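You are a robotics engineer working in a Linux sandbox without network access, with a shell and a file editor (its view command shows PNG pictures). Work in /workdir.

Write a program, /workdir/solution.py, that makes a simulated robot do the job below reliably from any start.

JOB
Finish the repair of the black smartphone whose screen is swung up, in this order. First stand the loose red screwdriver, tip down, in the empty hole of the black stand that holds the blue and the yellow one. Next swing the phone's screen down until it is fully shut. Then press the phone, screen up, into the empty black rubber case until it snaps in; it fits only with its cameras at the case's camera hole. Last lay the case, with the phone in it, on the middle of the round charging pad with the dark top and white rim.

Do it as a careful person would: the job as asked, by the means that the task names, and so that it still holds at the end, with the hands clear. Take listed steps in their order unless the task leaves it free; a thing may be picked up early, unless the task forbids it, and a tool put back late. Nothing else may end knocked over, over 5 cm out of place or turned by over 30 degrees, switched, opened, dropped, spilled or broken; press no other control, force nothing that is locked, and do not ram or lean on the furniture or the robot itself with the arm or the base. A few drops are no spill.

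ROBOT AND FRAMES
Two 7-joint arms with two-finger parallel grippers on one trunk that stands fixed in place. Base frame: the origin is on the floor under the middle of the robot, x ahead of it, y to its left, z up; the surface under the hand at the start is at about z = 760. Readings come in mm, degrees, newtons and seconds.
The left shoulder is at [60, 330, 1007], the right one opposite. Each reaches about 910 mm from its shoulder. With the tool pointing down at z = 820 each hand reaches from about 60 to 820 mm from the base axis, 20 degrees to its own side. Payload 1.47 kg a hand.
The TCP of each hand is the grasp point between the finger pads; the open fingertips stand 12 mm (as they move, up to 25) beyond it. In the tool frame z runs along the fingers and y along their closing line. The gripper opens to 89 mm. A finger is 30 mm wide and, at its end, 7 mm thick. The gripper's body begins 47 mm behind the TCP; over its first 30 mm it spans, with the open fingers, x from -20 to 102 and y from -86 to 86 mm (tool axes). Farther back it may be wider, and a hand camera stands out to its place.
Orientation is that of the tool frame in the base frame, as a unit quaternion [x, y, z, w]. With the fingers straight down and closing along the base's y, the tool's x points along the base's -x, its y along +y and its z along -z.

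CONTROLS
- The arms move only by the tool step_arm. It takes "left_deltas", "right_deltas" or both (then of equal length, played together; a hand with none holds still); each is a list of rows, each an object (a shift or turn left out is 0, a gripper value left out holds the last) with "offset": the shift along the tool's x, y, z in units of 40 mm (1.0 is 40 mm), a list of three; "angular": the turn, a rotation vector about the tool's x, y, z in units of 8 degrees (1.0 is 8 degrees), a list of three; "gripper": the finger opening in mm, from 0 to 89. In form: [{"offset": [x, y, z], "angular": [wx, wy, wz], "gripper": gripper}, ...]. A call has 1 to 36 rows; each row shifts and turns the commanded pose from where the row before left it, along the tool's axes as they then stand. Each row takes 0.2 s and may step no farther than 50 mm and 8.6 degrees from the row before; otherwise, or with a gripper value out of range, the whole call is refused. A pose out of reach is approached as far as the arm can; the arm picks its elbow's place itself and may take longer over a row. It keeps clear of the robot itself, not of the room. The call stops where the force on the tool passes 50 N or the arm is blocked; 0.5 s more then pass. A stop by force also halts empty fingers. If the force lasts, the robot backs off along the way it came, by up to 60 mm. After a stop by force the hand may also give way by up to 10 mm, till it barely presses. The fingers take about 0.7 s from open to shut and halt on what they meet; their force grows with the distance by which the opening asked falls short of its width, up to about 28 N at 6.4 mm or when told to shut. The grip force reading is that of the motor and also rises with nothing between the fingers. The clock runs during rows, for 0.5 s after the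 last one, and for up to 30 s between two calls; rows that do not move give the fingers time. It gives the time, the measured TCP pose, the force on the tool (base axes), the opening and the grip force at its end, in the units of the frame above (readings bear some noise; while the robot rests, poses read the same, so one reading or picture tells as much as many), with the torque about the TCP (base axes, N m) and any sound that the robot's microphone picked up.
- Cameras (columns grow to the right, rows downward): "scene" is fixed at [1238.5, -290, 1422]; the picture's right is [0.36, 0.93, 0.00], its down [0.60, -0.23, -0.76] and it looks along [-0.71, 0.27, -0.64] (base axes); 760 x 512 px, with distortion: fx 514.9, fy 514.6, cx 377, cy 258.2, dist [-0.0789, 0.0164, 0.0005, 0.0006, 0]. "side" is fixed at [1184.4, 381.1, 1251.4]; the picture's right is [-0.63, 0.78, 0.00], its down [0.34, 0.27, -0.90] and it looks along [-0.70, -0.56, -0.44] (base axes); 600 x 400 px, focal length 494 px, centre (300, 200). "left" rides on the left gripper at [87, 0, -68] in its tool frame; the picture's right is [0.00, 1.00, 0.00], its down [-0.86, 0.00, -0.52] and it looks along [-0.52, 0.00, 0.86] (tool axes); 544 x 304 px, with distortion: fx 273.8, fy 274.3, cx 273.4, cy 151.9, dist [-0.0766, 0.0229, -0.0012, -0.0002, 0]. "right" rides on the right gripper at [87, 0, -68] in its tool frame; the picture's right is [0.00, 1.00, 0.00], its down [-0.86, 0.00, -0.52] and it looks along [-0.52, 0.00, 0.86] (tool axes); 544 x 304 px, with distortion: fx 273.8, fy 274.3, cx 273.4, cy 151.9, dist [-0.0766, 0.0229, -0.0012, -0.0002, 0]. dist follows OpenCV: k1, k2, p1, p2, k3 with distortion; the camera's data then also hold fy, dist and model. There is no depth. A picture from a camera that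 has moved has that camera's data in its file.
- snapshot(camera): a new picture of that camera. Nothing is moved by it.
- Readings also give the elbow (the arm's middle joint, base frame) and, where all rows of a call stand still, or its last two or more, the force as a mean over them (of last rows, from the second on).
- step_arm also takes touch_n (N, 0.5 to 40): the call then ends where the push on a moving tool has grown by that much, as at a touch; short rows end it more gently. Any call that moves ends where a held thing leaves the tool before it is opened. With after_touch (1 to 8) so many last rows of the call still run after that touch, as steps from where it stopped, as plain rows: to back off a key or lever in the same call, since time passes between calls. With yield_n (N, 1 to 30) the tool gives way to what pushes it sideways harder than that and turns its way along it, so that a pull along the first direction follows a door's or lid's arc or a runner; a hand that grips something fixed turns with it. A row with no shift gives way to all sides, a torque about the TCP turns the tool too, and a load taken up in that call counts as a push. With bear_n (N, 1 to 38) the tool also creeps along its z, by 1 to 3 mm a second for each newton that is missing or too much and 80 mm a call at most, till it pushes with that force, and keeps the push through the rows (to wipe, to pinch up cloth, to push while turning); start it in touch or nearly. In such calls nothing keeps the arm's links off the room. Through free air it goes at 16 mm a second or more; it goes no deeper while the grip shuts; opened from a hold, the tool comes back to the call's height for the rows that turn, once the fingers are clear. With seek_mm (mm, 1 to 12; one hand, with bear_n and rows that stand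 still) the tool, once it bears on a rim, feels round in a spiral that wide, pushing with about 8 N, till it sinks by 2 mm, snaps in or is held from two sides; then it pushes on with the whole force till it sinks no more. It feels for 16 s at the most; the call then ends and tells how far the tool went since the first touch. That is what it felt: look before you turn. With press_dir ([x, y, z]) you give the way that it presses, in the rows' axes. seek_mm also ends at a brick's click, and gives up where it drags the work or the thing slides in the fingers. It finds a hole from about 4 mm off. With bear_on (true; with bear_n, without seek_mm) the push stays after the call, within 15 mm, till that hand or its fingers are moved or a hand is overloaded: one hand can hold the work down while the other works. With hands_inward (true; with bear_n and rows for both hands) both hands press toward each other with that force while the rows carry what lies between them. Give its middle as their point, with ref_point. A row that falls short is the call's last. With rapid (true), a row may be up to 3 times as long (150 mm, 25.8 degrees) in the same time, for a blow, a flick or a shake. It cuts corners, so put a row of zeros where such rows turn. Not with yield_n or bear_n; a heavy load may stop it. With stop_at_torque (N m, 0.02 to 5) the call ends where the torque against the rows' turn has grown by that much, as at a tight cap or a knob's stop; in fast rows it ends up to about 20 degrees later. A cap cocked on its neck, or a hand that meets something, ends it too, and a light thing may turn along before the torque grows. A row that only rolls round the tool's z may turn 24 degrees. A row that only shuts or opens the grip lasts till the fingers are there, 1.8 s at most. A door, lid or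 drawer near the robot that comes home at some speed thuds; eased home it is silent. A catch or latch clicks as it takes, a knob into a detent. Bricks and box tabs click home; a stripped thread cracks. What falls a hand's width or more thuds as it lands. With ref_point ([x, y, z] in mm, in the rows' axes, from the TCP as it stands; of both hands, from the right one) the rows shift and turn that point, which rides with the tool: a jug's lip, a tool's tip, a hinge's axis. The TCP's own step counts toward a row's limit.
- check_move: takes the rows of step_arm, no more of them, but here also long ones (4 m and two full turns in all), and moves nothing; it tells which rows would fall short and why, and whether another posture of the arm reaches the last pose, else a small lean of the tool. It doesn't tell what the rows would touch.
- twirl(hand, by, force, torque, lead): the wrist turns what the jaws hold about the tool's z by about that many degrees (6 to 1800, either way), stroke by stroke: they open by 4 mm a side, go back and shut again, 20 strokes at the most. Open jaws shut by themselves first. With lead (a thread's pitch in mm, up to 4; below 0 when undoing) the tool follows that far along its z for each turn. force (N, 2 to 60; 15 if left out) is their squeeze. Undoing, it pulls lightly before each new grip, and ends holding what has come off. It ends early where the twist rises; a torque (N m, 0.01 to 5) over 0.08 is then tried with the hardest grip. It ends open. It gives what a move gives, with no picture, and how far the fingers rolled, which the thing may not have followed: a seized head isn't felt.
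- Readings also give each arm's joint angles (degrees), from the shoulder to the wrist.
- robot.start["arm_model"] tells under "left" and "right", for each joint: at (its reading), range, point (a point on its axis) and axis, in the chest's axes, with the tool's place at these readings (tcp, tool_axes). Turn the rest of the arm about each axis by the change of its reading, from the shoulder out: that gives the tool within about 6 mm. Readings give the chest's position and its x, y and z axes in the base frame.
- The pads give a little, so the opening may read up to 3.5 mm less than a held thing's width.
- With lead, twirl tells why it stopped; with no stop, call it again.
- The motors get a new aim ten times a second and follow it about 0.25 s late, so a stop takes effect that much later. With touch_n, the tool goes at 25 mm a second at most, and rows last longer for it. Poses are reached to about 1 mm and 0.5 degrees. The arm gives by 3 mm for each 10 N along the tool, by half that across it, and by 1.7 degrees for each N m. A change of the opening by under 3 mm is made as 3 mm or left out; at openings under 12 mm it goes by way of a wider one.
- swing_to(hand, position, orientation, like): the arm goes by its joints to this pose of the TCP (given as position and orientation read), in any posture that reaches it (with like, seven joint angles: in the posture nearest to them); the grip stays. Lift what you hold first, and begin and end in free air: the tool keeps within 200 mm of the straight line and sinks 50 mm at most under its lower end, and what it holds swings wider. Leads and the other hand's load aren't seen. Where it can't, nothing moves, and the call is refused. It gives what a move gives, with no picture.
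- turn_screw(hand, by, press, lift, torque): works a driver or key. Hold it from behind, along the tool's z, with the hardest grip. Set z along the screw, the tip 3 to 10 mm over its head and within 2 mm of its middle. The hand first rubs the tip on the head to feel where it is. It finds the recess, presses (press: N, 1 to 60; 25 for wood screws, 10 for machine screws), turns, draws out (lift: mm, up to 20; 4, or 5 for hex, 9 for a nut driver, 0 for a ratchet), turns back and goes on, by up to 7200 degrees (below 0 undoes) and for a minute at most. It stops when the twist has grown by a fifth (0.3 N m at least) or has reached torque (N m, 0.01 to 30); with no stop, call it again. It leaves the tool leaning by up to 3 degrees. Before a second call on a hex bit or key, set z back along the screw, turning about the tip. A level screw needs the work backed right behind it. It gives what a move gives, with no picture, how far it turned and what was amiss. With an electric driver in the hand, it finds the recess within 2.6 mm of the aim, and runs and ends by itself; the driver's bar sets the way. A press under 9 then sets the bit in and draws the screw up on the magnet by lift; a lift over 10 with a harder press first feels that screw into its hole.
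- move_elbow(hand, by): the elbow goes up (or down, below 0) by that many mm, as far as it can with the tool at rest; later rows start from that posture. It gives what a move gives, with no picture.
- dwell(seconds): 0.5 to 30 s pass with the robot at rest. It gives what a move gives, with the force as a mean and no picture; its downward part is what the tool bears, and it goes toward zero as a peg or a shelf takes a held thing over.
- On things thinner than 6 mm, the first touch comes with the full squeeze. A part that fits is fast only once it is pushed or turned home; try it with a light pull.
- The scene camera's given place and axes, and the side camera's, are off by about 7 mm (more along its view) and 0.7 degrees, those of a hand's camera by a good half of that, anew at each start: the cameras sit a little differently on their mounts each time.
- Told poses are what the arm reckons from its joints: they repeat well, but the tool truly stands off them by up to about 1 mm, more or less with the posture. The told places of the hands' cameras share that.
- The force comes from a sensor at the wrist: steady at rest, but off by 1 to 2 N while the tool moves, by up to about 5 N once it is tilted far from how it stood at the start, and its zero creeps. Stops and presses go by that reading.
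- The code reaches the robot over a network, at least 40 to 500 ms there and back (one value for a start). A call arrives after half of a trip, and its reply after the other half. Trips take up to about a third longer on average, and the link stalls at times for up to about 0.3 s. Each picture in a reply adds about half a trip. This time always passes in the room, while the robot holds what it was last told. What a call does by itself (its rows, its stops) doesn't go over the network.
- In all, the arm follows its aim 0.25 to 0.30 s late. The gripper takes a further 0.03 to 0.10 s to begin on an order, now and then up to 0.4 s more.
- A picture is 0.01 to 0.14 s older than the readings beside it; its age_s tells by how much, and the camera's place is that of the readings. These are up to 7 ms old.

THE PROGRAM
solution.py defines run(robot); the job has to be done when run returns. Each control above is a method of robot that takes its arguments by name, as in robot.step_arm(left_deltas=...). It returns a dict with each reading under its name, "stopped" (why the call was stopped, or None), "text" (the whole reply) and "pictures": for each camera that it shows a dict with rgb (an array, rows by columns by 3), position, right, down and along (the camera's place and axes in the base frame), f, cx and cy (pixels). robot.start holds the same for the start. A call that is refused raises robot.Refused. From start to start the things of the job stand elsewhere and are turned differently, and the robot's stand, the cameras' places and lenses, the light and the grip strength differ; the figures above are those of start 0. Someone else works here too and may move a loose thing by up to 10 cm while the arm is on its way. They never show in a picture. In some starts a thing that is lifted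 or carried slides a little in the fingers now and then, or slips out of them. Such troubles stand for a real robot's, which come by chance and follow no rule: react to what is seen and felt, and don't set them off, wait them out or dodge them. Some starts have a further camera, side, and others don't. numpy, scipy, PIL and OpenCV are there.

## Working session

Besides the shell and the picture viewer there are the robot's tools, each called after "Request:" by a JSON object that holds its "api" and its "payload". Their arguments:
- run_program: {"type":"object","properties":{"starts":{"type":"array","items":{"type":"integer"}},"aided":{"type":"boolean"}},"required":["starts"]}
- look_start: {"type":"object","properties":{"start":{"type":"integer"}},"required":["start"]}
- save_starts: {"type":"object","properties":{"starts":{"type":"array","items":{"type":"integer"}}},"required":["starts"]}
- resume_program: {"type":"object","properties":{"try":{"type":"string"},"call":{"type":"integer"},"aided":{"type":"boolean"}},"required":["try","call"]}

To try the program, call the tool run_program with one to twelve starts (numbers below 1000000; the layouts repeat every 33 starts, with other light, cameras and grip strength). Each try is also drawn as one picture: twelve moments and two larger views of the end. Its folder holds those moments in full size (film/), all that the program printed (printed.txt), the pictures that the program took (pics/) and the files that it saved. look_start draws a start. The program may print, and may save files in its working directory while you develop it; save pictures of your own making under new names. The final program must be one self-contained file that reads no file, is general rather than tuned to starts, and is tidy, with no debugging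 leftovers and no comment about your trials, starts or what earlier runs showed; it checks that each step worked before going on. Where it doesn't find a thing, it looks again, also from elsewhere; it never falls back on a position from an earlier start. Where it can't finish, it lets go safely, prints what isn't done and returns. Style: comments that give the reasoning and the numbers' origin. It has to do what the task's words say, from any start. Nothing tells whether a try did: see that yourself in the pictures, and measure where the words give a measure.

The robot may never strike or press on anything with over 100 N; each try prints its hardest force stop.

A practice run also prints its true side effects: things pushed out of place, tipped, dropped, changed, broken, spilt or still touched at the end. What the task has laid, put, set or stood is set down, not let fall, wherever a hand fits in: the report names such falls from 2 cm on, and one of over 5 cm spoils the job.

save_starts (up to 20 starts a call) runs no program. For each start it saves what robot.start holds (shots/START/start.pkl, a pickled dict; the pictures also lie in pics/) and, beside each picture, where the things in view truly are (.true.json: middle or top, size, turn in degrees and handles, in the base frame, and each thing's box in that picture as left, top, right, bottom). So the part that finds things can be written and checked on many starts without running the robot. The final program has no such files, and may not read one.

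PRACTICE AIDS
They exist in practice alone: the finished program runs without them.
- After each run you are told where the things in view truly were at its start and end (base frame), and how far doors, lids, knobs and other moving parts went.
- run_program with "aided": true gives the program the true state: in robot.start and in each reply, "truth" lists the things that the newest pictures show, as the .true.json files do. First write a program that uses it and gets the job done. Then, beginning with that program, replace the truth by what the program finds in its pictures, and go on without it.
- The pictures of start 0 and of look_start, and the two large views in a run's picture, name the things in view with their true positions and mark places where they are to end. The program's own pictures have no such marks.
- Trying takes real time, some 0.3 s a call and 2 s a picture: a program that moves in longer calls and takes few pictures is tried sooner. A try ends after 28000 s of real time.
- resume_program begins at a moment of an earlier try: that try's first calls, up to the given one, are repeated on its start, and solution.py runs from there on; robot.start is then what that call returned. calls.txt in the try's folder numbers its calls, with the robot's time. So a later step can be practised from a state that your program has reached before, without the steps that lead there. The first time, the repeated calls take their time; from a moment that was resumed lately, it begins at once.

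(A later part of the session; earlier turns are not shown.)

```bash
cd /workdir && cat fin/a.py
```

```text
"""Finish the phone repair: screwdriver into its stand, screen shut, phone into its case, case onto the pad.

All looking is done with the two hand cameras. They can be taken close to a thing, and their mounting error can be
worked out from overlapping pictures of the bench, which brings the aim to about a millimetre. What that leaves open
(heights, the way into a hole, whether a catch took) is felt with the wrist sensor or heard.

Each step begins by looking at how things stand and ends by checking its result. So when a thing was moved, slipped
out of the fingers or can't be reached, the hands let go safely and the step simply begins again.

Units are mm, degrees and newtons. Places are in the base frame unless a comment names another. The robot's figures
come from its description; the things' figures are their own sizes, never their places.
"""

import collections
import copy
import itertools

import cv2
import numpy as np
from scipy import ndimage
from scipy.optimize import least_squares
from scipy.sparse.csgraph import connected_components
from scipy.spatial.distance import cdist
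from scipy.spatial.transform import Rotation

UP = np.array([0.0, 0.0, 1.0])
SIDE = {"left": 1, "right": -1}  # the sign of y on each arm's side
TABLE = 760.0  # the bench top, as given

# TCP heights for free travel. The tallest things about the work are the screwdrivers in their stand (114 mm),
# swing_to may sink by 50 mm, and the fingertips stand up to 25 mm beyond the TCP. A hand that changes posture may
# also swing its body downward, which stands out by 102 mm.
CRUISE = TABLE + 195
HIGH = TABLE + 300


class Trouble(Exception):
    """A step can't go on as planned."""


# ----------------------------------------------------------------------------------------------------------------------
# Geometry
# ----------------------------------------------------------------------------------------------------------------------

def unit(vector):
    return np.asarray(vector, float) / np.linalg.norm(vector)


def spin(vector):
    """The matrix of a rotation vector in degrees."""
    return Rotation.from_rotvec(vector, degrees=True).as_matrix()


def turn(axis, degrees):
    return spin(unit(axis) * degrees)


def tipping(direction, goal):
    """The small rotation that takes one unit vector to another near it."""
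    return Rotation.from_rotvec(np.cross(direction, goal)).as_matrix()


def heading(degrees):
    return np.array([np.cos(np.radians(degrees)), np.sin(np.radians(degrees)), 0.0])


def bearing(vector):
    return float(np.degrees(np.arctan2(vector[1], vector[0])))


def wrap(degrees):
    return (degrees + 180) % 360 - 180


def apart(a, b):
    """The distance of two points as seen from above."""
    return float(np.linalg.norm(np.subtract(a[:2], b[:2])))


def ramp(value, low, high):
    """0 at low, 1 at high: a threshold that doesn't hang on the exact value."""
    return np.clip((value - low) / (high - low), 0, 1)


def grid(centre, half, step, z):
    """Level points round a centre, as an array of x by y by 3."""
    x, y = (np.arange(-h, h + step / 2, step) + c for c, h in zip(centre, np.broadcast_to(half, 2)))
    return np.stack(np.meshgrid(x, y, [z], indexing="ij"), -1)[:, :, 0]


class Pose:
    """A place p with axes R. pose * other chains two poses; pose + shift moves one along the base's axes."""

    def __init__(self, p, R):
        self.p, self.R = np.array(p, float), R

    @property
    def yaw(self):
        return bearing(self.R[:, 0])

    @property
    def tilt(self):
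        return np.degrees(np.arccos(min(abs(self.R[2, 2]), 1)))

    def point(self, local):
        return self.p + np.asarray(local, float) @ self.R.T

    def local(self, points):
        return (np.asarray(points, float) - self.p) @ self.R

    def twist_to(self, other):
        """The rotation vector that leads to the other pose, in this one's axes."""
        return Rotation.from_matrix(self.R.T @ other.R).as_rotvec(degrees=True)

    def __mul__(self, other):
        return Pose(self.point(other.p), self.R @ other.R)

    def __add__(self, shift):
        return Pose(self.p + shift, self.R)

    def inverse(self):
        return Pose(-self.p @ self.R, self.R.T)

    def at_height(self, z):
        return self + (z - self.p[2]) * UP

    def at_least(self, z):
        return self.at_height(max(z, self.p[2]))

    def level(self, z=TABLE):
        """A thing's pose as it would lie flat at that height."""
        return Pose(self.p, turn(UP, self.yaw)).at_height(z)


class Box:
    """A rectangle with rounded corners in a thing's own x-y plane."""

    def __init__(self, x0, x1, y0, y1, radius=0.0):
        self.middle = np.array([x0 + x1, y0 + y1]) / 2
        self.core = np.abs([x1 - x0, y1 - y0]) / 2 - radius
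        self.radius = radius

    def distance(self, points):
        """How far the points lie outside the border; negative inside."""
        beyond = np.abs(points[..., :2] - self.middle) - self.core
        return np.linalg.norm(np.maximum(beyond, 0), axis=-1) + np.minimum(beyond.max(-1), 0) - self.radius

    def rim(self, low, high, inward=False):
        """The border as edges (see there), about one in 2.6 mm."""
        angles = np.arange(7.5, 360, 15) if self.core.any() else np.arange(2.5, 360, 5)
        normals = [heading(angle)[:2] for angle in angles]
        spots = [np.sign(normal) * self.core + normal * self.radius for normal in normals]
        for axis, side in itertools.product((0, 1), (-1, 1)):
            normal, along = np.eye(2)[axis] * side, np.eye(2)[1 - axis]
            for share in np.linspace(-1, 1, int(self.core[1 - axis] / 1.3)):
                normals.append(normal)
                spots.append(normal * (self.core + self.radius) + along * self.core * share)
        return edges(np.array(spots) + self.middle, np.array(normals) * (-1 if inward else 1), low, high)


def edges(spots, normals, low, high):
    """Points of an outline as rows of x, y, low, high and the normal, which points to the brighter side.

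    There are two heights because a wall is outlined by its foot where it faces the camera, elsewhere by its top.
    """
    return np.c_[spots, np.broadcast_to(low, len(spots)), np.broadcast_to(high, len(spots)), normals]


# ----------------------------------------------------------------------------------------------------------------------
# The hands
# ----------------------------------------------------------------------------------------------------------------------

# A hand seen along its fingers, in tool axes: the open fingers' knuckles, and the body with the camera.
HAND_OUTLINE = [Box(-22, 22, -88, 88, 10), Box(-40, 112, -42, 42, 20)]

# The last joint ends at 175 degrees; the arm can make up for some 40 more by moving its elbow.
WRIST_LIMIT = 215

OUT_OF_REACH = "out of reach"  # a reply has these words in a key where a row fell short, which ends the call


def tool(yaw, pitch=0.0):
    """The axes of a hand that points down with its camera's side toward yaw, the fingers pitched to that side."""
    return turn(UP, yaw) @ np.diag([1.0, -1.0, -1.0]) @ turn([0, 1, 0], pitch)


def fingertip(opening):
    """How far the fingertips stand beyond the TCP. They move on an arc, from 12 mm when open to 25 nearly shut."""
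    return float(np.interp(opening, [0, 12, 30, 50, 72, 80, 89], [23.8, 24.8, 24.5, 22.4, 17.6, 15.2, 11.6]))


def swing_and_roll(a, b):
    """The turn from pose a to pose b, split into the swing of the z axis (a rotation vector) and a roll about it."""
    axis = np.cross(a.R[:, 2], b.R[:, 2])
    sine = np.linalg.norm(axis)
    swing = axis / (sine + 1e-12) * np.degrees(np.arctan2(sine, a.R[:, 2] @ b.R[:, 2]))
    return swing, bearing(((spin(swing) @ a.R).T @ b.R)[:, 0])


def path(start, poses, laps, step, angle):
    """Straight lines through the poses, cut to that step and angle. A lap of 1 or -1 rolls the long way round."""
    line = [start]
    for b, lap in zip(poses, laps or [0] * len(poses)):
        a = line[-1]
        swing, roll = swing_and_roll(a, b)
        roll += 360 * lap
        count = int(max(np.linalg.norm(b.p - a.p) / step, np.hypot(np.linalg.norm(swing), roll) / angle)) + 1
        line += [Pose(a.p + (b.p - a.p) * t, spin(swing * t) @ a.R @ turn(UP, roll * t))
                 for t in np.arange(1, count + 1) / count]
    return line


def row(shift, twist):
    """A row of step_arm, whose units are 40 mm and 8 degrees."""
    return {"offset": (shift / 40).tolist(), "angular": (twist / 8).tolist()}


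def rows_along(line):
    return [row(a.local(b.p), a.twist_to(b)) for a, b in zip(line, line[1:])]


class Hand:
    """One arm with its gripper and camera. The newest readings and the sounds heard are shared by both hands."""

    def __init__(self, robot, name, readings, sounds):
        self.robot, self.name, self.readings, self.sounds = robot, name, readings, sounds
        self.shoulder = np.array([60.0, 330.0 * SIDE[name], 1007.0])
        picture = robot.start["pictures"][name]
        axes = np.transpose([picture[axis] for axis in ("right", "down", "along")])
        self.camera = self.pose.inverse() * Pose(picture["position"], axes)  # in the tool frame
        self.calibration = Calibration(self.camera)
        self.load = None  # the model of what the fingers hold
        self.load_pose = None  # its pose in the tool frame
        self.load_width = 0.0
        self.trail = []  # the poses passed since the grasp

    # Readings

    def read(self, key):
        return np.array(self.readings[f"{self.name}_{key}"], float)

    @property
    def pose(self):
        return Pose(self.read("position"), Rotation.from_quat(self.read("orientation")).as_matrix())

    @property
    def opening(self):
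        return float(self.read("grip_width"))

    def take(self, reply):
        """Keep a reply's readings and sounds, and tell why the call was stopped, if it was."""
        self.readings.update(reply)
        if reply.get("heard"):
            self.sounds.append(str(reply["heard"]))
        return reply.get("stopped") or (OUT_OF_REACH if any(OUT_OF_REACH in key for key in reply) else None)

    def heard(self, word):
        return any(word in sound for sound in self.sounds)

    # Reach

    def wrist_ways(self, poses, wrist):
        """The ways for the last joint to get through the poses, best first, as (worst angle, last angle, laps).

        That joint's angle is about the hand's yaw against the arm's direction. Only real turns, made well above
        the things on the bench, may go the long way round, and only where that gains 20 degrees near the limit.
        """
        ways = [(abs(wrist), wrist, [])]
        for a, b in zip(poses, poses[1:]):
            change = swing_and_roll(a, b)[1] + wrap(bearing(b.p - self.shoulder) - bearing(a.p - self.shoulder))
            free = np.linalg.norm(a.twist_to(b)) > 10 and min(a.p[2], b.p[2]) > TABLE + 150
            turns = [(lap, change + 360 * lap) for lap in ((0, -1, 1) if free else (0,))]
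            ways = [(max(worst, abs(angle + by), 100) + 20 * abs(lap), angle + by, laps + [lap])
                    for worst, angle, laps in ways for lap, by in turns]
        return sorted(ways)

    def strain(self, poses):
        """How awkward the poses are for this arm; infinite where they are surely beyond it.

        The wrist lies some 200 mm behind the TCP. The arm is at ease with it 300 to 650 mm out from the shoulder
        and fully stretched before 780.
        """
        reaches = [apart(pose.p - 200 * pose.R[:, 2], self.shoulder) for pose in poses]
        near, far = min(reaches), max(reaches)
        wrist = self.wrist_ways(poses, wrap(bearing(poses[0].p - self.shoulder) - poses[0].yaw))[0][0]
        if far > 780 or wrist > WRIST_LIMIT:
            return np.inf
        return far / 200 + max(far - 650, 0) / 10 + max(300 - near, 0) / 25 + max(wrist - 150, 0) / 5

    def plan(self, poses, step=400, angle=60):
        """The laps with which the arm gets through the poses from where it stands, or None. Nothing moves.

        Where the wrist is nearly straight, a verdict holds only for the very rows that are played. A check takes
        36 rows, so given the move's own step and angle, its first 30 are checked as they are and the rest in six.
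        """
        wrist = -SIDE[self.name] * self.read("joint angles")[6]
        for worst, _, laps in self.wrist_ways([self.pose, *poses], wrist)[:3]:
            if worst >= WRIST_LIMIT:
                break
            line = path(self.pose, poses, laps, step, angle)
            if len(line) > 37:
                line[30:] = [line[round(index)] for index in np.linspace(30, len(line) - 1, 7)]
            try:
                verdict = self.robot.check_move(**{f"{self.name}_deltas": rows_along(line)})
            except self.robot.Refused:
                continue
            if not any("short" in key for key in verdict):
                return laps
        return None

    # Moving

    def send(self, rows, **options):
        """Play rows, 36 to a call, and tell why they were stopped, if they were."""
        for first in range(0, len(rows), 36):
            stopped = self.take(self.robot.step_arm(**{f"{self.name}_deltas": rows[first:first + 36]}, **options))
            if stopped:
                return stopped
        return None

    def move(self, poses, laps=None, step=45, angle=8, **options):
        """Move through the poses, unchecked. The step sets the speed; a row may be 50 mm and 8.6 degrees long."""
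        line = path(self.pose, poses, laps, step, angle)
        stopped = self.send(rows_along(line), **options)
        now = self.pose
        reached = np.argmin([np.linalg.norm([now.local(pose.p), now.twist_to(pose)]) for pose in line])
        self.trail += [now] if options else [*line[1:reached], now]  # a touch is a straight line in many tiny rows
        return stopped

    def go(self, *poses, laps=None, step=45, angle=8):
        """Move through the poses and check that the hand, with its load, has arrived."""
        stopped = self.move(poses, laps, step, angle)
        self.check_load()
        if stopped and "held thing" not in stopped:
            raise Trouble(f"the {self.name} arm's move ended early ({stopped})")
        if 3 < np.linalg.norm(self.pose.p - poses[-1].p) < 15:
            self.move(poses[-1:])
        if np.linalg.norm(self.pose.p - poses[-1].p) > 5:
            raise Trouble(f"the {self.name} arm fell short")

    def rise(self, height):
        """Go straight up to that height; a second time if a lasting force stopped the first."""
        for _ in range(2):
            if self.pose.p[2] < height - 5:
                self.move([self.pose.at_height(height)])

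    def swing(self, goal):
        """Go by the joints to a place over the goal, in the plain elbow-up posture. False if that can't be done."""
        plain = abs(self.read("joint angles")[4]) < 75 and self.pose.R[2, 2] < -0.8
        height = CRUISE if plain else HIGH
        self.rise(height)
        goal, outward, side = goal.at_least(height), bearing(goal.p - self.shoulder), SIDE[self.name]
        posture = [-side * outward, 10, 0, 110, 0, 60, -side * wrap(outward - goal.yaw)]
        try:
            return not self.take(self.robot.swing_to(hand=self.name, position=goal.p.tolist(), like=posture,
                                                     orientation=Rotation.from_matrix(goal.R).as_quat().tolist()))
        except self.robot.Refused:
            return False

    def travel(self, goal, *then):
        """Go to the goal from above, provided that the arm can go on from there through the other poses."""
        if not self.swing(goal):
            return False
        if then or np.linalg.norm(self.pose.p - goal.p) > 5:
            if not self.plan([goal, *then]):
                return False
            self.go(goal)
        return True

    def park(self):
        """Wait high up on the arm's own side, out of the other arm's way and view."""
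        spot = Pose([350, 450 * SIDE[self.name], HIGH + 30], tool(0))
        if np.linalg.norm(self.pose.p - spot.p) > 20:
            self.swing(spot)

    def settle(self, goal):
        """Work off the millimetre by which a move may miss, 60 % at a time so as not to overshoot."""
        for _ in range(4):
            now = self.pose
            if apart(goal.p, now.p) < 0.25 and np.linalg.norm(now.twist_to(goal)) < 0.2:
                break
            self.send([row(0.6 * now.local(goal.p), 0.6 * now.twist_to(goal))])

    def touch(self, goal, force=3.0, step=2.0):
        """Creep toward the goal; True if something was met. The force lies just over the sensor's 2 N error."""
        stopped = self.move([goal], step=step, angle=2, touch_n=force)
        self.check_load()
        if stopped == OUT_OF_REACH:
            raise Trouble(f"the {self.name} arm fell short")
        return bool(stopped)

    def press_until(self, sound):
        """Press ever harder till the sound is heard, then lift off. Catches and push fits take up to 35 N."""
        for force in (12, 24, 32, 38):
            if not self.heard(sound):
                self.send([{}] * 6, bear_n=force)
        note('pressed', None, None, self.pose.p[2] - fingertip(self.opening) - TABLE, self.sounds, self.read('force'))
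        self.rise(self.pose.p[2] + 30)
        return self.heard(sound)

    # Holding

    @property
    def holds(self):
        """Whether the load is still there; without it the fingers shut further."""
        return self.load is not None and abs(self.opening - self.load_width) < 4

    @property
    def held(self):
        """The load's pose in the base frame."""
        return self.pose * self.load_pose

    def placing(self, pose):
        """The tool's pose that puts the load at this one."""
        return pose * self.load_pose.inverse()

    def check_load(self):
        if self.load and not self.holds:
            raise Trouble(f"the {self.load.name} slipped out of the fingers")

    def set_opening(self, opening):
        self.load = None
        self.send([{"gripper": opening}])

    def grasp(self, model, pose):
        """Shut the fingers on a thing at that pose. The pads give, so the opening may read 3.5 mm under its width."""
        before = self.opening
        self.set_opening(0)
        width = self.opening
        if not model.width - 4 < width < model.width + 2:
            self.set_opening(min(before, 89))
            raise Trouble(f"the fingers shut to {width:.0f} mm, not on the {model.name}")
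        self.load, self.load_width, self.load_pose = model, width, self.pose.inverse() * pose
        self.trail = [self.pose]

    def release(self):
        """Open only as far as clears the load: there is little room, and a rod may come to lean in its hole."""
        self.set_opening(min(self.opening + (14 if self.opening < 30 else 7), 89))

    def put_back(self):
        """Lower the load onto the place where it was taken, by the way it came, which is known to be free."""
        origin = self.trail[0]
        self.go(*[pose.at_least(origin.p[2] + 12) for pose in reversed(self.trail)])
        self.touch(origin + -2 * UP)

    # Looking

    def look(self, past_load=True):
        reply = self.robot.snapshot(camera=self.name)
        self.take(reply)
        view = View(reply["pictures"][self.name], self)
        return view.without(self.held.point(self.load.hull)) if self.load and past_load else view

    def look_at(self, point, yaw, pitch):
        """A view from cruising height with the point in its middle, or None if the arm doesn't get there."""
        R = tool(yaw, pitch)
        along, camera = R @ self.camera.R[:, 2], R @ self.camera.p
        if not self.travel(Pose(point - camera + along * (CRUISE + camera[2] - point[2]) / along[2], R)):
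            return None
        if self.opening < 80:
            self.set_opening(89)  # shut fingers stand in the middle of the picture
        return self.look()

    def calibrate(self, views):
        """Improve the camera's mounting with further views. Beyond 18, the many pairs only cost time."""
        if len(self.calibration.flats) < 18:
            self.camera = self.calibration.refine([view for view in views if view.hand is self])


# ----------------------------------------------------------------------------------------------------------------------
# Pictures
# ----------------------------------------------------------------------------------------------------------------------

class View:
    """A hand camera's picture. It keeps the tool's pose, not the camera's, and so gains from later calibration."""

    def __init__(self, picture, hand):
        self.rgb = np.asarray(picture["rgb"], np.float32)
        self.focal = np.array([picture["f"], picture.get("fy", picture["f"])])
        self.centre = np.array([picture["cx"], picture["cy"]])
        self.dist = picture.get("dist", [0] * 5)
        self.hand, self.tool_pose = hand, hand.pose
        self.clear = np.ones(self.rgb.shape[:2], np.uint8)  # 0 where something is known to be in the way

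        # A finger is 30 mm wide, 7 thick at its end and thicker toward the knuckle; 2 mm are added all round.
        profile = ((-2, 2), (9, 2), (-2, -45), (13, -18), (26, -45))
        for side in (-1, 1):
            self.hide(hand.pose.point([(x, side * (hand.opening / 2 + y), fingertip(hand.opening) + z)
                                       for x in (-17, 17) for y, z in profile]))

    def hide(self, corners):
        cv2.fillConvexPoly(self.clear, cv2.convexHull(self.pixels(corners).round().astype(np.int32)), 0)

    def without(self, corners):
        """The same view with the body between these corners, if any, masked out."""
        view = copy.copy(self)
        if corners is not None:
            view.clear = self.clear.copy()
            view.hide(corners)
        return view

    @property
    def camera(self):
        return self.tool_pose * self.hand.camera

    def pixels(self, points):
        """Project with OpenCV's lens model. Points far outside are clamped, or the model would fold them back in."""
        local = self.camera.local(points)
        depth = np.maximum(local[..., 2], 1.0)
        x, y = np.clip(local[..., 0] / depth, -1.4, 1.4), np.clip(local[..., 1] / depth, -1.4, 1.4)
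        k1, k2, p1, p2, k3 = self.dist
        r2 = x * x + y * y
        radial = 1 + r2 * (k1 + r2 * (k2 + r2 * k3))
        bent = np.stack([x * radial + 2 * p1 * x * y + p2 * (r2 + 2 * x * x),
                         y * radial + 2 * p2 * x * y + p1 * (r2 + 2 * y * y)], -1)
        return bent * self.focal + self.centre

    def colours(self, points, image=None):
        """What the picture, or an image made from it, shows at a 2-D array of points, and which of them it sees."""
        pixels = self.pixels(points).astype(np.float32)
        image = self.rgb if image is None else image
        return (cv2.remap(image, pixels, None, cv2.INTER_LINEAR, borderMode=cv2.BORDER_REPLICATE),
                cv2.remap(self.clear[:-1, :-1], pixels, None, cv2.INTER_NEAREST) > 0)


Flat = collections.namedtuple("Flat", "tool camera image seen")


class Calibration:
    """Works out how a camera truly sits on its hand.

    Pictures are projected onto the bench top, where they look alike, and corners are tracked from one to another.
    With the right mounting the two rays to such a corner meet, and they do so a little over the bench top.
    """

    STEP = 1.3  # about a pixel from 350 mm away
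    PLANE = grid((480, 0), (420, 850), STEP, TABLE + 4)  # all that the arms reach
    SPREAD = np.array([4, 4, 4, 0.4, 0.4, 0.4])  # the stated error of the mounting

    def __init__(self, told):
        self.told, self.flats, self.matches = told, [], []

    def flatten(self, view):
        """The view's fine detail on the plane, free of its brightness and shading."""
        colour, seen = view.colours(self.PLANE)
        grey = np.log(colour.sum(2) + 40)
        grey -= cv2.GaussianBlur(grey, None, 5)
        seen &= np.linalg.norm(self.PLANE - view.camera.p, axis=2) < 600
        return Flat(view.tool_pose, view.camera, np.clip(128 + 150 * grey, 0, 255).astype(np.uint8),
                    cv2.erode(seen.astype(np.uint8), np.ones((17, 17))))

    def match(self, a, b):
        """Keep the rays to those corners that can be tracked from a to b and back to where they were."""
        here = cv2.goodFeaturesToTrack(a.image, 200, 0.05, 8, mask=a.seen & b.seen, blockSize=7)
        if here is None or np.linalg.norm(a.camera.p - b.camera.p) < 40:
            return
        there = cv2.calcOpticalFlowPyrLK(a.image, b.image, here, None, winSize=(15, 15), maxLevel=2)[0]
        back = cv2.calcOpticalFlowPyrLK(b.image, a.image, there, None, winSize=(15, 15), maxLevel=2)[0]
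        good = (np.linalg.norm(back - here, axis=2)[:, 0] < 0.3) & (np.linalg.norm(there - here, axis=2)[:, 0] < 15)
        rays = [flat.camera.local(self.PLANE[0, 0] + self.STEP * np.c_[spots[good, 0, ::-1], np.zeros(good.sum())])
                for flat, spots in ((a, here), (b, there))]
        self.matches.append((a.tool, b.tool, *rays))

    def mounting(self, error):
        return self.told * Pose(error[:3], spin(error[3:]))

    def misses(self, error):
        """By how much the rays miss each other and, weakly, the middle height of the flat things on the bench."""
        camera, gaps = self.mounting(error), [0.5 * error / self.SPREAD]
        for tool_a, tool_b, ray_a, ray_b in self.matches:
            a, b = tool_a * camera, tool_b * camera
            ray_a, ray_b, base = ray_a @ a.R.T, ray_b @ b.R.T, b.p - a.p
            across = np.cross(ray_a, ray_b)
            size = np.linalg.norm(across, axis=1)
            height = a.p[2] + ray_a[:, 2] * (np.cross(base, ray_b) * across).sum(1) / size ** 2 - TABLE
            gaps += [across @ base / size, (height - 7) * 0.07]
        return np.concatenate(gaps)

    def refine(self, views):
        """Add views and return the best mounting. False matches are shed from 2 mm on, then from 0.5."""
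        for flat in map(self.flatten, views):
            for earlier in self.flats:
                self.match(earlier, flat)
            self.flats.append(flat)
        error = np.zeros(6)
        for scale in (2.0, 0.5):
            error = least_squares(self.misses, error, loss="cauchy", f_scale=scale, x_scale=self.SPREAD, ftol=1e-5).x
        return self.mounting(error)


def top_view(views, plane):
    """The plane as seen from above, and where it is seen at all.

    Each spot takes the median of the views, so that a glare or a tall thing in one of them is outvoted. Steep and
    near views weigh most.
    """
    colours, weights = [], []
    for view in views:
        colour, seen = view.colours(plane)
        ray = view.camera.p - plane
        reach = np.linalg.norm(ray, axis=2)
        colours.append(colour)
        weights.append(seen * (ray[..., 2] / reach) ** 4 / reach + 1e-12)
    colours, weights = np.array(colours), np.array(weights)
    order = np.argsort(colours.sum(3), axis=0)
    below = np.cumsum(np.take_along_axis(weights, order, 0), axis=0)
    middle = np.take_along_axis(order, (below < below[-1] / 2).sum(0, keepdims=True), 0)
    return np.take_along_axis(colours, middle[..., None], 0)[0], below[-1] > 1e-8


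# Tones say, on the 0 to 255 scale of RGB, how much of a quality a colour has. Shades grade that from 0 to 1, on wide
# ramps and mostly by ratios, since the cameras' brightness and colour cast vary.

def brightness(rgb):
    return rgb.max(-1)


def whiteness(rgb):
    return rgb.min(-1)


def unblackness(rgb):
    """Brightness plus saturation, which sets a dark green or brown mat apart from a black thing on it."""
    return 2 * rgb.max(-1) - rgb.min(-1)


def redness(rgb):
    """About zero for grey, orange and brown, whose green lies midway between their red and their blue."""
    return rgb[..., 0] - 2 * rgb[..., 1] + rgb[..., 2]


def dark(rgb):
    return ramp(np.log(unblackness(rgb) + 1), np.log(125), np.log(48))


def light(rgb):
    return ramp(np.log(whiteness(rgb) + 1), np.log(45), np.log(190))


def red(rgb):
    return ramp(redness(rgb) / (rgb[..., 0] + rgb[..., 1] + 20), 0.1, 0.4) * (rgb[..., 0] > rgb[..., 2])


def blue(rgb):
    return ramp((rgb[..., 2] - rgb[..., :2].max(-1)) / (rgb[..., 2] + rgb[..., 1] + 20), 0.1, 0.25)


def yellow(rgb):
    return ramp((rgb[..., :2].min(-1) - rgb[..., 2]) / (rgb[..., 2] + rgb[..., 1] + 20), 0.38, 0.55)


def green(rgb):
    return ramp(rgb[..., 1] - np.maximum(rgb[..., 0], rgb[..., 2]), 25, 50)
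```

```bash
cd /workdir && cat fin/c.py
```

```text
# ----------------------------------------------------------------------------------------------------------------------
# Step 1: the screwdriver into its stand
# ----------------------------------------------------------------------------------------------------------------------

# Things are carried no higher than they need to clear what lies about. For the screwdriver that is twice the height
# of the pouches and spare parts.
LOW = TABLE + 38
OVER_TUBES = TABLE + 110  # the tip's height while it is turned upright: level with the other screwdrivers' tops
SOCKET_FLOOR = TABLE + 4
CARRYING = {"step": 30, "angle": 7}  # a row's length and turn with a load: 150 mm and 35 degrees a second


def rod_in(socket, colour, views):
    """How well a handle of that colour, leaning as its play allows, shows over a socket; and where its top is."""
    tops = grid(socket, 24, 2.0, TABLE + 110).reshape(-1, 1, 3)
    pivot = socket + 33 * UP
    rods = pivot + (tops - pivot) * np.linspace(0.2, 1, 16)[:, None]
    scores = np.prod([colour(view.colours(rods)[0]).mean(1) for view in views], axis=0) ** (1 / len(views))
    return scores.max(), np.average(tops[:, 0], axis=0, weights=np.maximum(scores - 0.9 * scores.max(), 1e-9))


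def check_stand(bench):
    """The socket without blue or yellow, the sides from which a hand gets at it, and whether red stands in it."""
    stand = bench.find(STAND)
    sockets = stand.point(SOCKETS)
    (reds, red_tops), (blues, blue_tops), (yellows, yellow_tops) = (
        zip(*(rod_in(socket, colour, bench.close_views) for socket in sockets)) for colour in (red, blue, yellow))
    empty, b, y = max(itertools.permutations(range(3)), key=lambda order: blues[order[1]] + yellows[order[2]])
    note('sockets', STAND, stand, np.round([reds, blues, yellows], 2).tolist())
    bench.rods = np.array([*sockets, red_tops[empty], blue_tops[b], yellow_tops[y]])
    # An outer socket is approached from its end of the row, the middle one from across it.
    sides = ((180, 155, 205, 135, 225), (90, -90), (0, -25, 25, -45, 45))[empty]
    return sockets[empty], [stand.yaw + side for side in sides], reds[empty] > 0.45


def driver_grip(driver, lean):
    """The tool's pose for taking the lying screwdriver, the hand leaning back over the handle's end.

    With the screwdriver upright the hand then slopes down by the same lean, and its camera sees the tip from below
    it. The fingers' lower corner takes the handle 80 mm from the tip, or more with less lean, which keeps that
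    camera off the bench; the corner itself stays just clear of the bench.
    """
    R = tool(driver.yaw + 180, lean)
    p = driver.point(DRIVER_TIP + [80 + 1.3 * (30 - lean), 0, 0]) - R @ [-10, 0, 20]
    corner = fingertip(DRIVER.width) * np.cos(np.radians(lean)) + 15 * np.sin(np.radians(lean))
    return Pose(p, R).at_height(driver.point([25, 0, 0])[2] + corner + 0.3)


def driver_upright(load_pose, socket, side, tip_height):
    """The tool's pose, on that side of the socket, that holds the screwdriver upright with its tip over it."""
    axis = load_pose.R[:, 0]
    R = tool(side, np.degrees(np.arctan2(axis[0], -axis[2])))
    R = tipping(R @ axis, UP) @ R
    return Pose(np.r_[socket[:2], tip_height] - R @ load_pose.point(DRIVER_TIP), R)


def backed_off(pose):
    """The tool's pose drawn back along its fingers till they are clear of the handle and the stand."""
    return pose + -70 * pose.R[:, 2]


def way_round_screen(phone, start, goal):
    """Points that lead round behind the raised screen. Before it is the bench's edge, where a slip loses the load.

    They lie on an ellipse that leaves room for the hand and its load, between the tangents from start and goal.
    """
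    middle, room = np.array([0, -42]), np.array([165, 80])
    ends = [(phone.local(point)[:2] - middle) / room for point in (start, goal)]
    first, last = (np.arctan2(x, -y) for x, y in ends)
    sign = np.copysign(1, last - first)
    joins, leaves = (sign * np.arccos(1 / max(np.hypot(*end), 1)) for end in ends)
    return [phone.point([*middle + room * [np.sin(angle), -np.cos(angle)], 0])
            for angle in np.arange(first + joins, last - leaves, sign / 2)]


def low_ways(start, phone, socket, twists=(0,)):
    """Ways to where the hand rises: round the screen up to 160 mm from the stand, then ever shorter, at last none.

    Each comes with each of the twists, by which the hand turns about the vertical as it sets out.
    """
    spots = [spot for spot in (start.p, *way_round_screen(phone, start.p, socket)) if apart(spot, socket) > 160]
    spots += [socket + 160 * heading(bearing(spot - socket)) for spot in spots[-1:]]
    return [[start, *(Pose(spot, turn(UP, twist) @ start.R).at_height(start.p[2]) for spot in spots[1:count])]
            for count in range(len(spots), 1, -1) for twist in twists] + [[start]]


def fetch_driver(bench, phone, driver):
    """Bring a screwdriver that lies hemmed in to the bare spot, where the hand has room to lean."""
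    driver, spot = driver.level(driver.p[2]), bench.bare_spot
    tall = np.r_[bench.rods, phone.point(grid((0, -45), (70, 0), 10, 84))[:, 0]]  # with the screen's upper edge
    spots = [driver.p, *way_round_screen(phone, driver.p, spot.p), spot.p]
    options, short = [], wrap(spot.yaw - driver.yaw)
    for flip, swing in itertools.product((0, 180), (short, short - np.copysign(360, short))):
        hold = Pose([12, 0, fingertip(28) + 1], tool(flip))  # upright over the handle's middle
        yaws = driver.yaw + swing * np.linspace(0, 1, len(spots))
        route = [Pose(p, turn(UP, yaw)).at_height(LOW) for p, yaw in zip(spots, yaws)]
        room = min(box.distance((driver * hold).local(tall)).min() for box in HAND_OUTLINE)
        poses = [pose * hold for pose in (driver + 70 * UP, driver, *route)]
        options.append((max(10 - room, 0) / 3 + abs(swing) / 90, (hold, route), poses))
    hand, (hold, route) = bench.choose(options)
    hand.set_opening(28)
    hand.touch(driver * hold + -8 * UP, 2.5, step=3)  # down to whatever it lies on
    hand.grasp(DRIVER, hand.pose * hold.inverse())
    hand.go(hand.placing(route[0]), step=10)
    hand.go(*map(hand.placing, route[1:]), **CARRYING)
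    hand.touch(hand.placing(spot + -5 * UP), 2.5, step=3)
    hand.release()
    bench.poses[DRIVER] = spot
    hand.rise(CRUISE)


def pick_driver(bench, phone, socket, sides):
    """Lift the screwdriver in a grip from which it can be stood in the socket. Returns the hand and its side."""
    driver, spot = bench.find(DRIVER), bench.bare_spot
    if spot and (apart(driver.p, spot.p) > 60 or abs(wrap(driver.yaw - spot.yaw)) > 30):
        fetch_driver(bench, phone, driver)
        driver = bench.find(DRIVER)
    driver = bench.poses[DRIVER] = driver.level()

    # Preferred are the steeper hand, the side straight off the stand and the low way.
    options = []
    for lean, side in itertools.product((30, 20), sides):
        grip = driver_grip(driver, lean)
        over, home = (driver_upright(grip.inverse() * driver, socket, side, z) for z in (OVER_TUBES, SOCKET_FLOOR))
        ways = low_ways(grip + (LOW - TABLE) * UP, phone, socket)
        for cost, low in ((0, ways[0]), (6, ways[-1])):
            poses = [grip + 60 * UP, grip, *low, low[-1].at_height(over.p[2]), over, home, backed_off(home)]
            options.append((cost + (30 - lean) / 4 + sides.index(side) / 2, (lean, side), poses))
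    roomier = driver + -25 * driver.R[:, 0]  # toward the tip, which leaves more room behind the handle
    try:
        hand, (lean, side) = bench.choose(options)
    except Trouble:
        bench.bare_spot = roomier
        fetch_driver(bench, phone, driver)  # an upright hand gets nearer to the trunk than a leaning one
        raise

    hand.set_opening(35)
    driver = bench.close_in(hand, DRIVER, lambda pose: driver_grip(pose, lean) + 60 * UP)
    hand.go(driver_grip(driver, lean) + 20 * UP)
    driver = bench.close_in(hand, DRIVER, lambda pose: driver_grip(pose, lean) + 20 * UP)
    grip = driver_grip(driver, lean)
    hand.touch(grip + -1 * UP)
    hand.grasp(DRIVER, driver + (hand.pose.p[2] - grip.p[2]) * UP)
    bench.bare_spot = spot or roomier
    hand.go(hand.placing(hand.held.at_height(LOW)), step=10)
    return hand, side


def plan_upending(hand, low, socket, sides):
    """How to rise at the end of a low way and get over the socket: (side, poses, laps), or None.

    The arm has to manage the rest as well, down and away again, with 25 mm to spare: the slow rows that feel for
    the hole leave it in a slightly different posture than the check's.
    """
    for side, tilt_last in itertools.product(sides, (False, True)):
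        over, deep = (driver_upright(hand.load_pose, socket, side, z) for z in (OVER_TUBES, SOCKET_FLOOR - 25))
        turned = [Pose(over.p + 30 * UP, tool(side))] if tilt_last else []
        poses = [*low[1:], low[-1].at_least(over.p[2]), *turned, over, over + -50 * UP]
        laps = hand.plan([*poses, deep, backed_off(deep)], **CARRYING)
        if laps:
            note('carry', None, None, len(low), round(low[-1].yaw - low[0].yaw), side, tilt_last, laps)
            return side, poses, laps
    return None


def carry_to_socket(hand, phone, socket, sides):
    """Bring the screwdriver upright over the socket, and return the side that the hand is on."""
    # A hand that leans along its arm straightens the wrist, which may then flip over and run into its limits. So it
    # is rather turned further off the arm's direction, and toward it only where the reach is needed.
    off = np.copysign(45, wrap(hand.pose.yaw - bearing(hand.pose.p - hand.shoulder)))
    for low in low_ways(hand.pose, phone, socket, (off, 0, -off)):
        if hand.plan(low, **CARRYING) and plan_upending(hand, low, socket, sides):
            hand.go(*low, **CARRYING)
            break
    plan = plan_upending(hand, [hand.pose], socket, sides)  # anew, from the posture that the arm has come to
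    if not plan:
        raise Trouble(f"the {hand.name} arm can't carry the screwdriver to the stand")
    side, poses, laps = plan
    hand.go(*poses, laps=laps, **CARRYING)
    return side


def watch_driver(hand):
    """Measure how far the screwdriver has slid along its length. One picture can't tell a lean along its view."""
    slack = np.array([8, 1.5, 0.5, 0.02, 0.02, 1.5, 1])
    pose, support = fit(DRIVER, [hand.look(past_load=False)], hand.held, slack, (12, 8, 5, 3, 1.5, 1.5))
    note('watch', DRIVER, pose, round(support, 2), hand.held.local(pose.point(DRIVER_TIP)) - DRIVER_TIP)
    # A handle that ends about a blade's length off may as well be held the wrong way up.
    if support < 0.35 or np.linalg.norm(pose.p - hand.held.p) > 18:
        raise Trouble("the screwdriver has shifted in the fingers")
    hand.load_pose = hand.pose.inverse() * pose


def feel_into_socket(hand, socket, side):
    """Lower the screwdriver to the socket's floor.

    The thin blade enters easily, but the handle, which meets the tube's rim with the tip 20 mm high, has only 1 mm
    of play a side. So spots round the aim are tried, the nearest first. They spread further toward and away from
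    the camera, as it judges that direction worst.
    """
    def at(height, along=0.0, across=0.0):
        return driver_upright(hand.load_pose, socket + turn(UP, side) @ [along, across, 0], side, TABLE + height)

    hand.go(at(50))
    if hand.touch(at(25), step=3):
        raise Trouble("the screwdriver's tip missed the hole")
    spots = itertools.product(np.arange(-4.8, 5, 1.6), (0, -1.4, 1.4))
    for spot in sorted(spots, key=lambda spot: np.hypot(spot[0], 2.5 * spot[1])):
        hand.go(at(24.5, *spot))
        note('peck', DRIVER, hand.held, np.array(spot))
        if not hand.touch(at(15, *spot), 2.5, step=1):
            hand.touch(at(-5, *spot), 2.5, step=1.5)  # right onto the floor, or the tip skids aside when let go
            return
    raise Trouble("the screwdriver's handle won't enter the hole")


def lean_into_corner(hand, stand, socket):
    """Tilt the standing screwdriver about its tip till it rests in the square tube's corner, away from the hand.

    Let go upright, it would topple against the rim and could be left askew. The handle's play comes to 4 degrees.
    """
    corner = stand.yaw + 45 + 90 * round((bearing(hand.pose.R[:, 2]) - stand.yaw - 45) / 90)
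    foot, tilt = np.r_[socket[:2], SOCKET_FLOOR], turn(heading(corner + 90), 4)
    hand.move([Pose(foot + tilt @ (hand.pose.p - foot) + 1.5 * UP, tilt @ hand.pose.R)], step=2, angle=1)
    hand.touch(hand.pose + -4 * UP, 2.5, step=1)


def stand_driver(bench):
    socket, sides, standing = check_stand(bench)
    if standing:
        return
    phone = bench.poses.get(OPEN_PHONE) or bench.find(OPEN_PHONE)
    hand, planned = pick_driver(bench, phone, socket, sides)
    side = carry_to_socket(hand, phone, socket, sorted(sides, key=lambda side: side != planned))
    watch_driver(hand)
    feel_into_socket(hand, socket, side)

    # Before letting go: the handle's lower end has to be hidden by the tube, not in front of it.
    neck = hand.held.point(grid((-27, 0), (3, 2), 1.0, 6))
    note('inserted', DRIVER, hand.held, hand.held.point(DRIVER_TIP) - socket, hand.read('joint angles').round())
    if red(hand.look(past_load=False).colours(neck)[0]).mean() > 0.3:
        raise Trouble("the screwdriver didn't go into the hole")
    lean_into_corner(hand, bench.poses[STAND], socket)
    hand.release()
    hand.go(backed_off(hand.pose), step=20)
    bench.poses[DRIVER] = Pose(socket, np.eye(3))
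    if not check_stand(bench)[2]:
        raise Trouble("the screwdriver isn't in the stand")


# ----------------------------------------------------------------------------------------------------------------------
# Step 2: the screen shut
# ----------------------------------------------------------------------------------------------------------------------

def screen_arc(phone, flip):
    """Tool poses with which the shut fingertips fold the screen down.

    They come from over the phone, above the screen's 84 mm, go down behind it and follow it round on an arc that
    stays on the 72 mm wide screen. The arc's centre lies half the two fingers' thickness behind the hinge. They end
    10 mm over the screen's free edge, where it latches.
    """
    arc = [(0, -45 + 58 * np.cos(angle), 8 + 58 * np.sin(angle)) for angle in np.radians(np.arange(125, 14, -10))]
    spots = [(0, 0, 105), (*arc[0][:2], 105), *arc, (0, 29, 18)]
    return [Pose(phone.point(spot) + fingertip(0) * UP, tool(phone.yaw + flip)) for spot in spots]


def shut_screen(bench):
    # An earlier attempt may have left the screen down but not latched.
    lowered = bench.poses.get(SHUT_PHONE)
    phone = lowered and not bench.inspect(OPEN_PHONE, lowered) and bench.inspect(SHUT_PHONE, lowered)
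    is_up = not phone
    phone = phone or bench.find(OPEN_PHONE)
    hand, flip = bench.choose([(0, flip, screen_arc(phone, flip)[::7]) for flip in (0, 180)])
    hand.set_opening(0)
    if is_up:
        phone = bench.close_in(hand, OPEN_PHONE, lambda pose: screen_arc(pose, flip)[0])
        hand.sounds.clear()
        hand.go(*screen_arc(phone, flip)[1:3], step=20)
        hand.go(*screen_arc(phone, flip)[3:], step=7)
        bench.poses[SHUT_PHONE] = phone
    latch = screen_arc(phone, flip)[-1]
    hand.go(latch, step=20)
    hand.touch(latch + -14 * UP)
    # The click is the proof. A screen found lying within 2 mm of shut may have clicked before.
    was_shut = not is_up and hand.pose.p[2] < latch.p[2] - 8
    if not hand.press_until("click") and not was_shut:
        raise Trouble("the screen didn't click shut")


# ----------------------------------------------------------------------------------------------------------------------
# Taking and carrying the phone, bare or in its case
# ----------------------------------------------------------------------------------------------------------------------

# The TCP's height at which fingers that hold the phone just clear the case's rim.
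ABOVE_RIM = TABLE + CASED_PHONE.thickness + 0.3 + fingertip(SHUT_PHONE.width)

# The keys on the phone's side lie from x = 18 to 38; fingers 30 mm wide at this x keep 11 mm from them.
OFF_KEYS = -8


def flat_hold(model, flip, along):
    """The tool's pose, in a flat thing's frame, that holds it across its width, the fingertips short of its back."""
    return Pose([along, 0, fingertip(model.width) + 2.3], tool(flip))


def room_by_stand(bench, thing, hold):
    """The gap that a held flat thing and the hand leave to the stand's tubes (radius 12) and the handles' tops."""
    rods = (thing * hold).local(bench.rods)
    gaps = [(box.distance(rods) - np.repeat([12, 4], 3)).min() for box in HAND_OUTLINE]
    return min(*gaps, CASE_BOX.distance(thing.local(bench.rods[:3])).min() - 12)


def flat_routes(bench, thing, hold, height, goals):
    """For each sense of turning, the best (cost, the thing's route, the tool's poses) to the goals at that height.

    A route may bow away from the stand. It is charged for passing it by less than 15 mm, for the bow and the turn.
    """
    start, goal = thing.level(max(height, thing.p[2] + 15)), goals[0]
    outward = unit(np.cross(goal.p - start.p + [1e-3, 0, 0], UP))
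    outward *= np.sign(outward @ (start.p - bench.rods[1]))
    half = wrap(goal.yaw - start.yaw) / 2
    for swing in (half, half - np.sign(half) * 180):
        routes = []
        for bow in (0, 40, 80, 120):
            route = [start, Pose((start.p + goal.p) / 2 + bow * outward, turn(UP, start.yaw + swing)), *goals]
            rooms = np.array([room_by_stand(bench, pose, hold) for pose in path(start, route[1:], None, 20, 12)])
            tight = np.maximum(15 - rooms, 0)
            routes.append((tight.max() ** 2 / 40 + tight.mean() / 4 + bow / 80 + abs(swing) / 90, route))
        cost, route = min(routes, key=lambda entry: entry[0])
        yield cost, route, [pose * hold for pose in (thing + 70 * UP, thing, *route)]


def feel_pose(hand, model, thing, hold):
    """Correct a flat thing's height and tilt, which pictures from above tell poorly, by three touches on its top."""
    hand.set_opening(0)
    points = []
    for x, y in ((30, 0), (-30, 16), (-30, -16)):
        spot = thing * Pose([x, y, model.thickness + fingertip(0)], hold.R)
        hand.go(spot + 16 * UP)
        if not hand.touch(spot + -14 * UP, 2.5, step=1.5):
            raise Trouble(f"the {model.name} can't be felt where it was seen")
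        points.append(hand.pose.point([0, 0, fingertip(0)]))
    hand.go(spot + 30 * UP)
    hand.set_opening(89)
    normal = unit(np.cross(points[1] - points[0], points[2] - points[0]))
    rise = ((points[0] - thing.p) @ normal - model.thickness - 0.5) / normal[2]
    felt = Pose(thing.p + rise * UP, tipping(thing.R[:, 2], normal) @ thing.R)
    note('felt', model, felt, 'tilt', felt.tilt, 'seen', thing.p[2], thing.tilt)
    return felt.level() if felt.p[2] < TABLE + 2 else felt


def pick_flat(bench, hand, model, hold, case=None):
    """Grasp a flat thing from the hover 70 mm over it. case is the empty case's pose, on which it may lie."""
    hidden = case and case.point(CASED_PHONE.hull)
    hand.set_opening(89)
    thing = bench.close_in(hand, model, lambda pose: pose * hold + 70 * UP, hidden)
    if bench.attempt or thing.tilt > 0.5 or abs(thing.p[2] - TABLE) > 1:  # it may lie on something
        bench.poses[model] = feel_pose(hand, model, thing, hold)
    hand.go(bench.poses[model] * hold + 20 * UP)
    thing = bench.close_in(hand, model, lambda pose: pose * hold + 20 * UP, hidden)
    on_case = case and CASE_BOX.distance(case.local(thing.p)) < 0
    for along in (hold.p[0], -30, -52):  # where a finger lands on something, further from the keys' end
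        grip = (thing * Pose([along, *hold.p[1:]], hold.R)).at_least(ABOVE_RIM if on_case else 0)
        hand.go(grip + 20 * UP)
        hand.touch(grip, 4, step=3)
        if hand.pose.p[2] < grip.p[2] + 3.5:
            across = hand.pose.R[:, 1]  # shutting centres the thing between the fingers
            hand.grasp(model, thing + across * (across @ (hand.pose.p - thing.p)))
            return
        hand.go(grip + 20 * UP)
    raise Trouble(f"the fingers met something beside the {model.name}")


# ----------------------------------------------------------------------------------------------------------------------
# Step 3: the phone into its case
# ----------------------------------------------------------------------------------------------------------------------

# Heights felt over the case. Its floor is 2 mm thick, so the seated phone reaches 10 mm; with one edge on the rim
# its middle is at 14 or more, and on both rims at 18.
EMPTY, SEATED, BETWEEN_RIMS = 6.5, 11.5, 13


def watch_phone(hand, case, reaches, least):
    """Measure where the phone sits in the fingers by now, and take that over if its end is off by more than least."""
    before, view = hand.held, hand.look(past_load=False).without(case.point(CASED_PHONE.hull))
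    slack = np.array([20, 1, 0.02, 0.02, 0.02, 1, 0.5])  # the fingers let it slide only along its length
    pose, support = fit(SHUT_PHONE, [view], before, slack, reaches)
    note('watch', hand.load, pose, round(support, 2), before.local(pose.p))
    if support < 0.35:
        raise Trouble("the phone has shifted in the fingers")
    if apart(pose.point([73, 0, 0]), before.point([73, 0, 0])) > least:
        hand.load_pose = hand.pose.inverse() * pose


def peeks_at_case(bench, case, hold):
    """Two poses of the held phone from which the camera sees past it to the case's two long sides."""
    peeks = []
    for side in (-1, 1):
        spots = [Pose(case.point(hold.R @ [14, side * aside, -30]), case.R) for aside in (36, 28, 20, 12)]
        peeks.append(next((spot for spot in spots if room_by_stand(bench, spot, hold) > 3), spots[-1]))
    return peeks


def lower_into_case(bench, phone, case):
    """Lay the phone between the case's rims, their +x ends together. Returns the hand and its hold.

    The play is under a millimetre. So the case is measured last by the hand that holds the phone, in nearly the
    posture in which it lays it down, and the errors that the two measurements share drop out.
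    """
    options = []
    for flip in (0, 180):
        hold = flat_hold(SHUT_PHONE, flip, OFF_KEYS)
        peeks = sorted(peeks_at_case(bench, case, hold), key=lambda pose: apart(pose.p, phone.p))
        options += [(cost, (hold, route), poses)
                    for cost, route, poses in flat_routes(bench, phone, hold, TABLE + 30, [*peeks, case + 8 * UP])]
    hand, (hold, (start, via, *peeks, _)) = bench.choose(options)
    pick_flat(bench, hand, SHUT_PHONE, hold, case)
    if phone.p[2] < TABLE + 2:
        watch_phone(hand, case, (4, 2, 1.5, 1.5), 0)  # still on the bench, at a known height
    hand.go(hand.placing(start), step=10)

    # If it stays on the rim twice, it is left there for press_home to work in.
    for approach in (via, case + 25 * UP):
        hand.go(hand.placing(approach), hand.placing(peeks[0]), **CARRYING)
        views = [hand.look()]
        hand.go(hand.placing(peeks[1]), step=20)
        views.append(hand.look())
        seen, support = fit(CASED_PHONE, views, case, reaches=(6, 4, 2, 1.5, 1.5))
        note('peek', CASE, seen, round(support, 2), case.local(seen.p), wrap(seen.yaw - case.yaw))
        if support < 0.7:
            raise Trouble("the case is not where it was")
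        case = bench.poses[CASE] = seen.level()
        watch_phone(hand, case, (10, 6, 3, 1.5, 1.5), 3)
        hand.go(hand.placing(case + 14 * UP), step=10)
        hand.settle(hand.placing(case + 14 * UP))
        hand.touch(hand.placing(case + 4 * UP), 2.5, step=1.5)
        note('rise', SHUT_PHONE, hand.held, hand.held.p - case.p)
        if hand.held.p[2] < TABLE + 9:  # its back is below the rim
            break
    hand.release()
    bench.poses[SHUT_PHONE] = case
    hand.go(hand.pose + 35 * UP, step=20)
    return hand, hold


def feel_screen(hand, case, hold, along):
    """The height at which the fingertips, 20 mm apart, meet something that far along the case's middle line."""
    spot = case * Pose([along, 0, fingertip(20)], hold.R)
    hand.go(spot + 26 * UP)
    hand.touch(spot + 5 * UP, step=1.5)
    note('top', SHUT_PHONE, case, along, hand.pose.p[2] - spot.p[2], hand.sounds)
    return hand.pose.p[2] - spot.p[2]


def nudge_phone(bench, hand, hold, ends):
    """Work a phone off the rim, given the heights of its +x and -x ends.

    Pinching it over the case's middle line centres it across. An end that lies higher is on the rim, and is then
    drawn inward till the other end meets the wall.
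    """
    case = bench.poses[CASE]
    high_end = np.sign(ends[0] - ends[1]) * (np.ptp(ends) > 2.5)
    end_hold = Pose([58 * high_end or OFF_KEYS, *hold.p[1:]], hold.R)
    grip = (case * (end_hold if room_by_stand(bench, case, end_hold) > 5 else hold)).at_least(ABOVE_RIM)
    hand.set_opening(89)
    hand.go(grip + 25 * UP)
    hand.touch(grip, 4, step=3)
    hand.set_opening(SHUT_PHONE.width - 3)
    note('nudge', None, None, ends, hand.opening)
    if high_end:
        lifted = grip + 2 * UP
        hand.go(lifted, lifted + -6 * high_end * case.R[:, 0], step=2)
    hand.set_opening(89)
    hand.rise(hand.pose.p[2] + 35)


def press_home(bench, hand, hold):
    """Press the phone in till it snaps; False if the case is empty. One that lies on the rim is never forced."""
    case = bench.poses[CASE]
    for _ in range(4):
        hand.set_opening(20)
        height = feel_screen(hand, case, hold, 0)
        if height < EMPTY:
            return False
        if (height < BETWEEN_RIMS or hand.heard("snap")) and hand.press_until("snap"):
            return True
        ends = [feel_screen(hand, case, hold, along) for along in (40, -40)]
        hand.rise(hand.pose.p[2] + 30)
        if min(ends) < EMPTY:
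            raise Trouble("the phone lies askew on the case")
        if hand.heard("snap"):
            return True
        nudge_phone(bench, hand, hold, ends)
    if max(ends) > SEATED:  # otherwise it is home at both ends after the hardest press, though unheard
        raise Trouble("the phone doesn't snap in")
    return True


def case_phone(bench):
    case, phone = bench.poses.get(CASE), bench.poses[SHUT_PHONE]
    if case and apart(case.p, phone.p) < 120:
        # An earlier attempt left the two black things together, so each is measured with the other masked out.
        phone = bench.inspect(SHUT_PHONE, phone, case.point(CASED_PHONE.hull))
        views = [view.without(phone and phone.point(SHUT_PHONE.hull)) for view in bench.close_views]
        seen, support = fit(CASED_PHONE, views, case, reaches=(10, 6, 3, 1.5))
        note('refit', CASE, seen, support)
        case = bench.poses[CASE] = seen if support > 0.6 else case
    else:
        case = bench.find(CASE)
        phone = bench.find(SHUT_PHONE, case.point(CASED_PHONE.hull))

    if phone and apart(phone.p, case.p) > 8:
        hand, hold = lower_into_case(bench, phone, case)
    else:  # it lies within the case's outline already, which touch will confirm
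        holds = [flat_hold(SHUT_PHONE, flip, OFF_KEYS) for flip in (0, 180)]
        hand, hold = bench.choose([(-min(room_by_stand(bench, case, hold), 15), hold,
                                    [case * hold + 70 * UP, case * hold]) for hold in holds])
    if not press_home(bench, hand, hold):
        hand.rise(CRUISE)
        bench.find(SHUT_PHONE, bench.poses[CASE].point(CASED_PHONE.hull))
        raise Trouble("the case is still empty")
    bench.poses[CASED_PHONE] = bench.poses[CASE]
```

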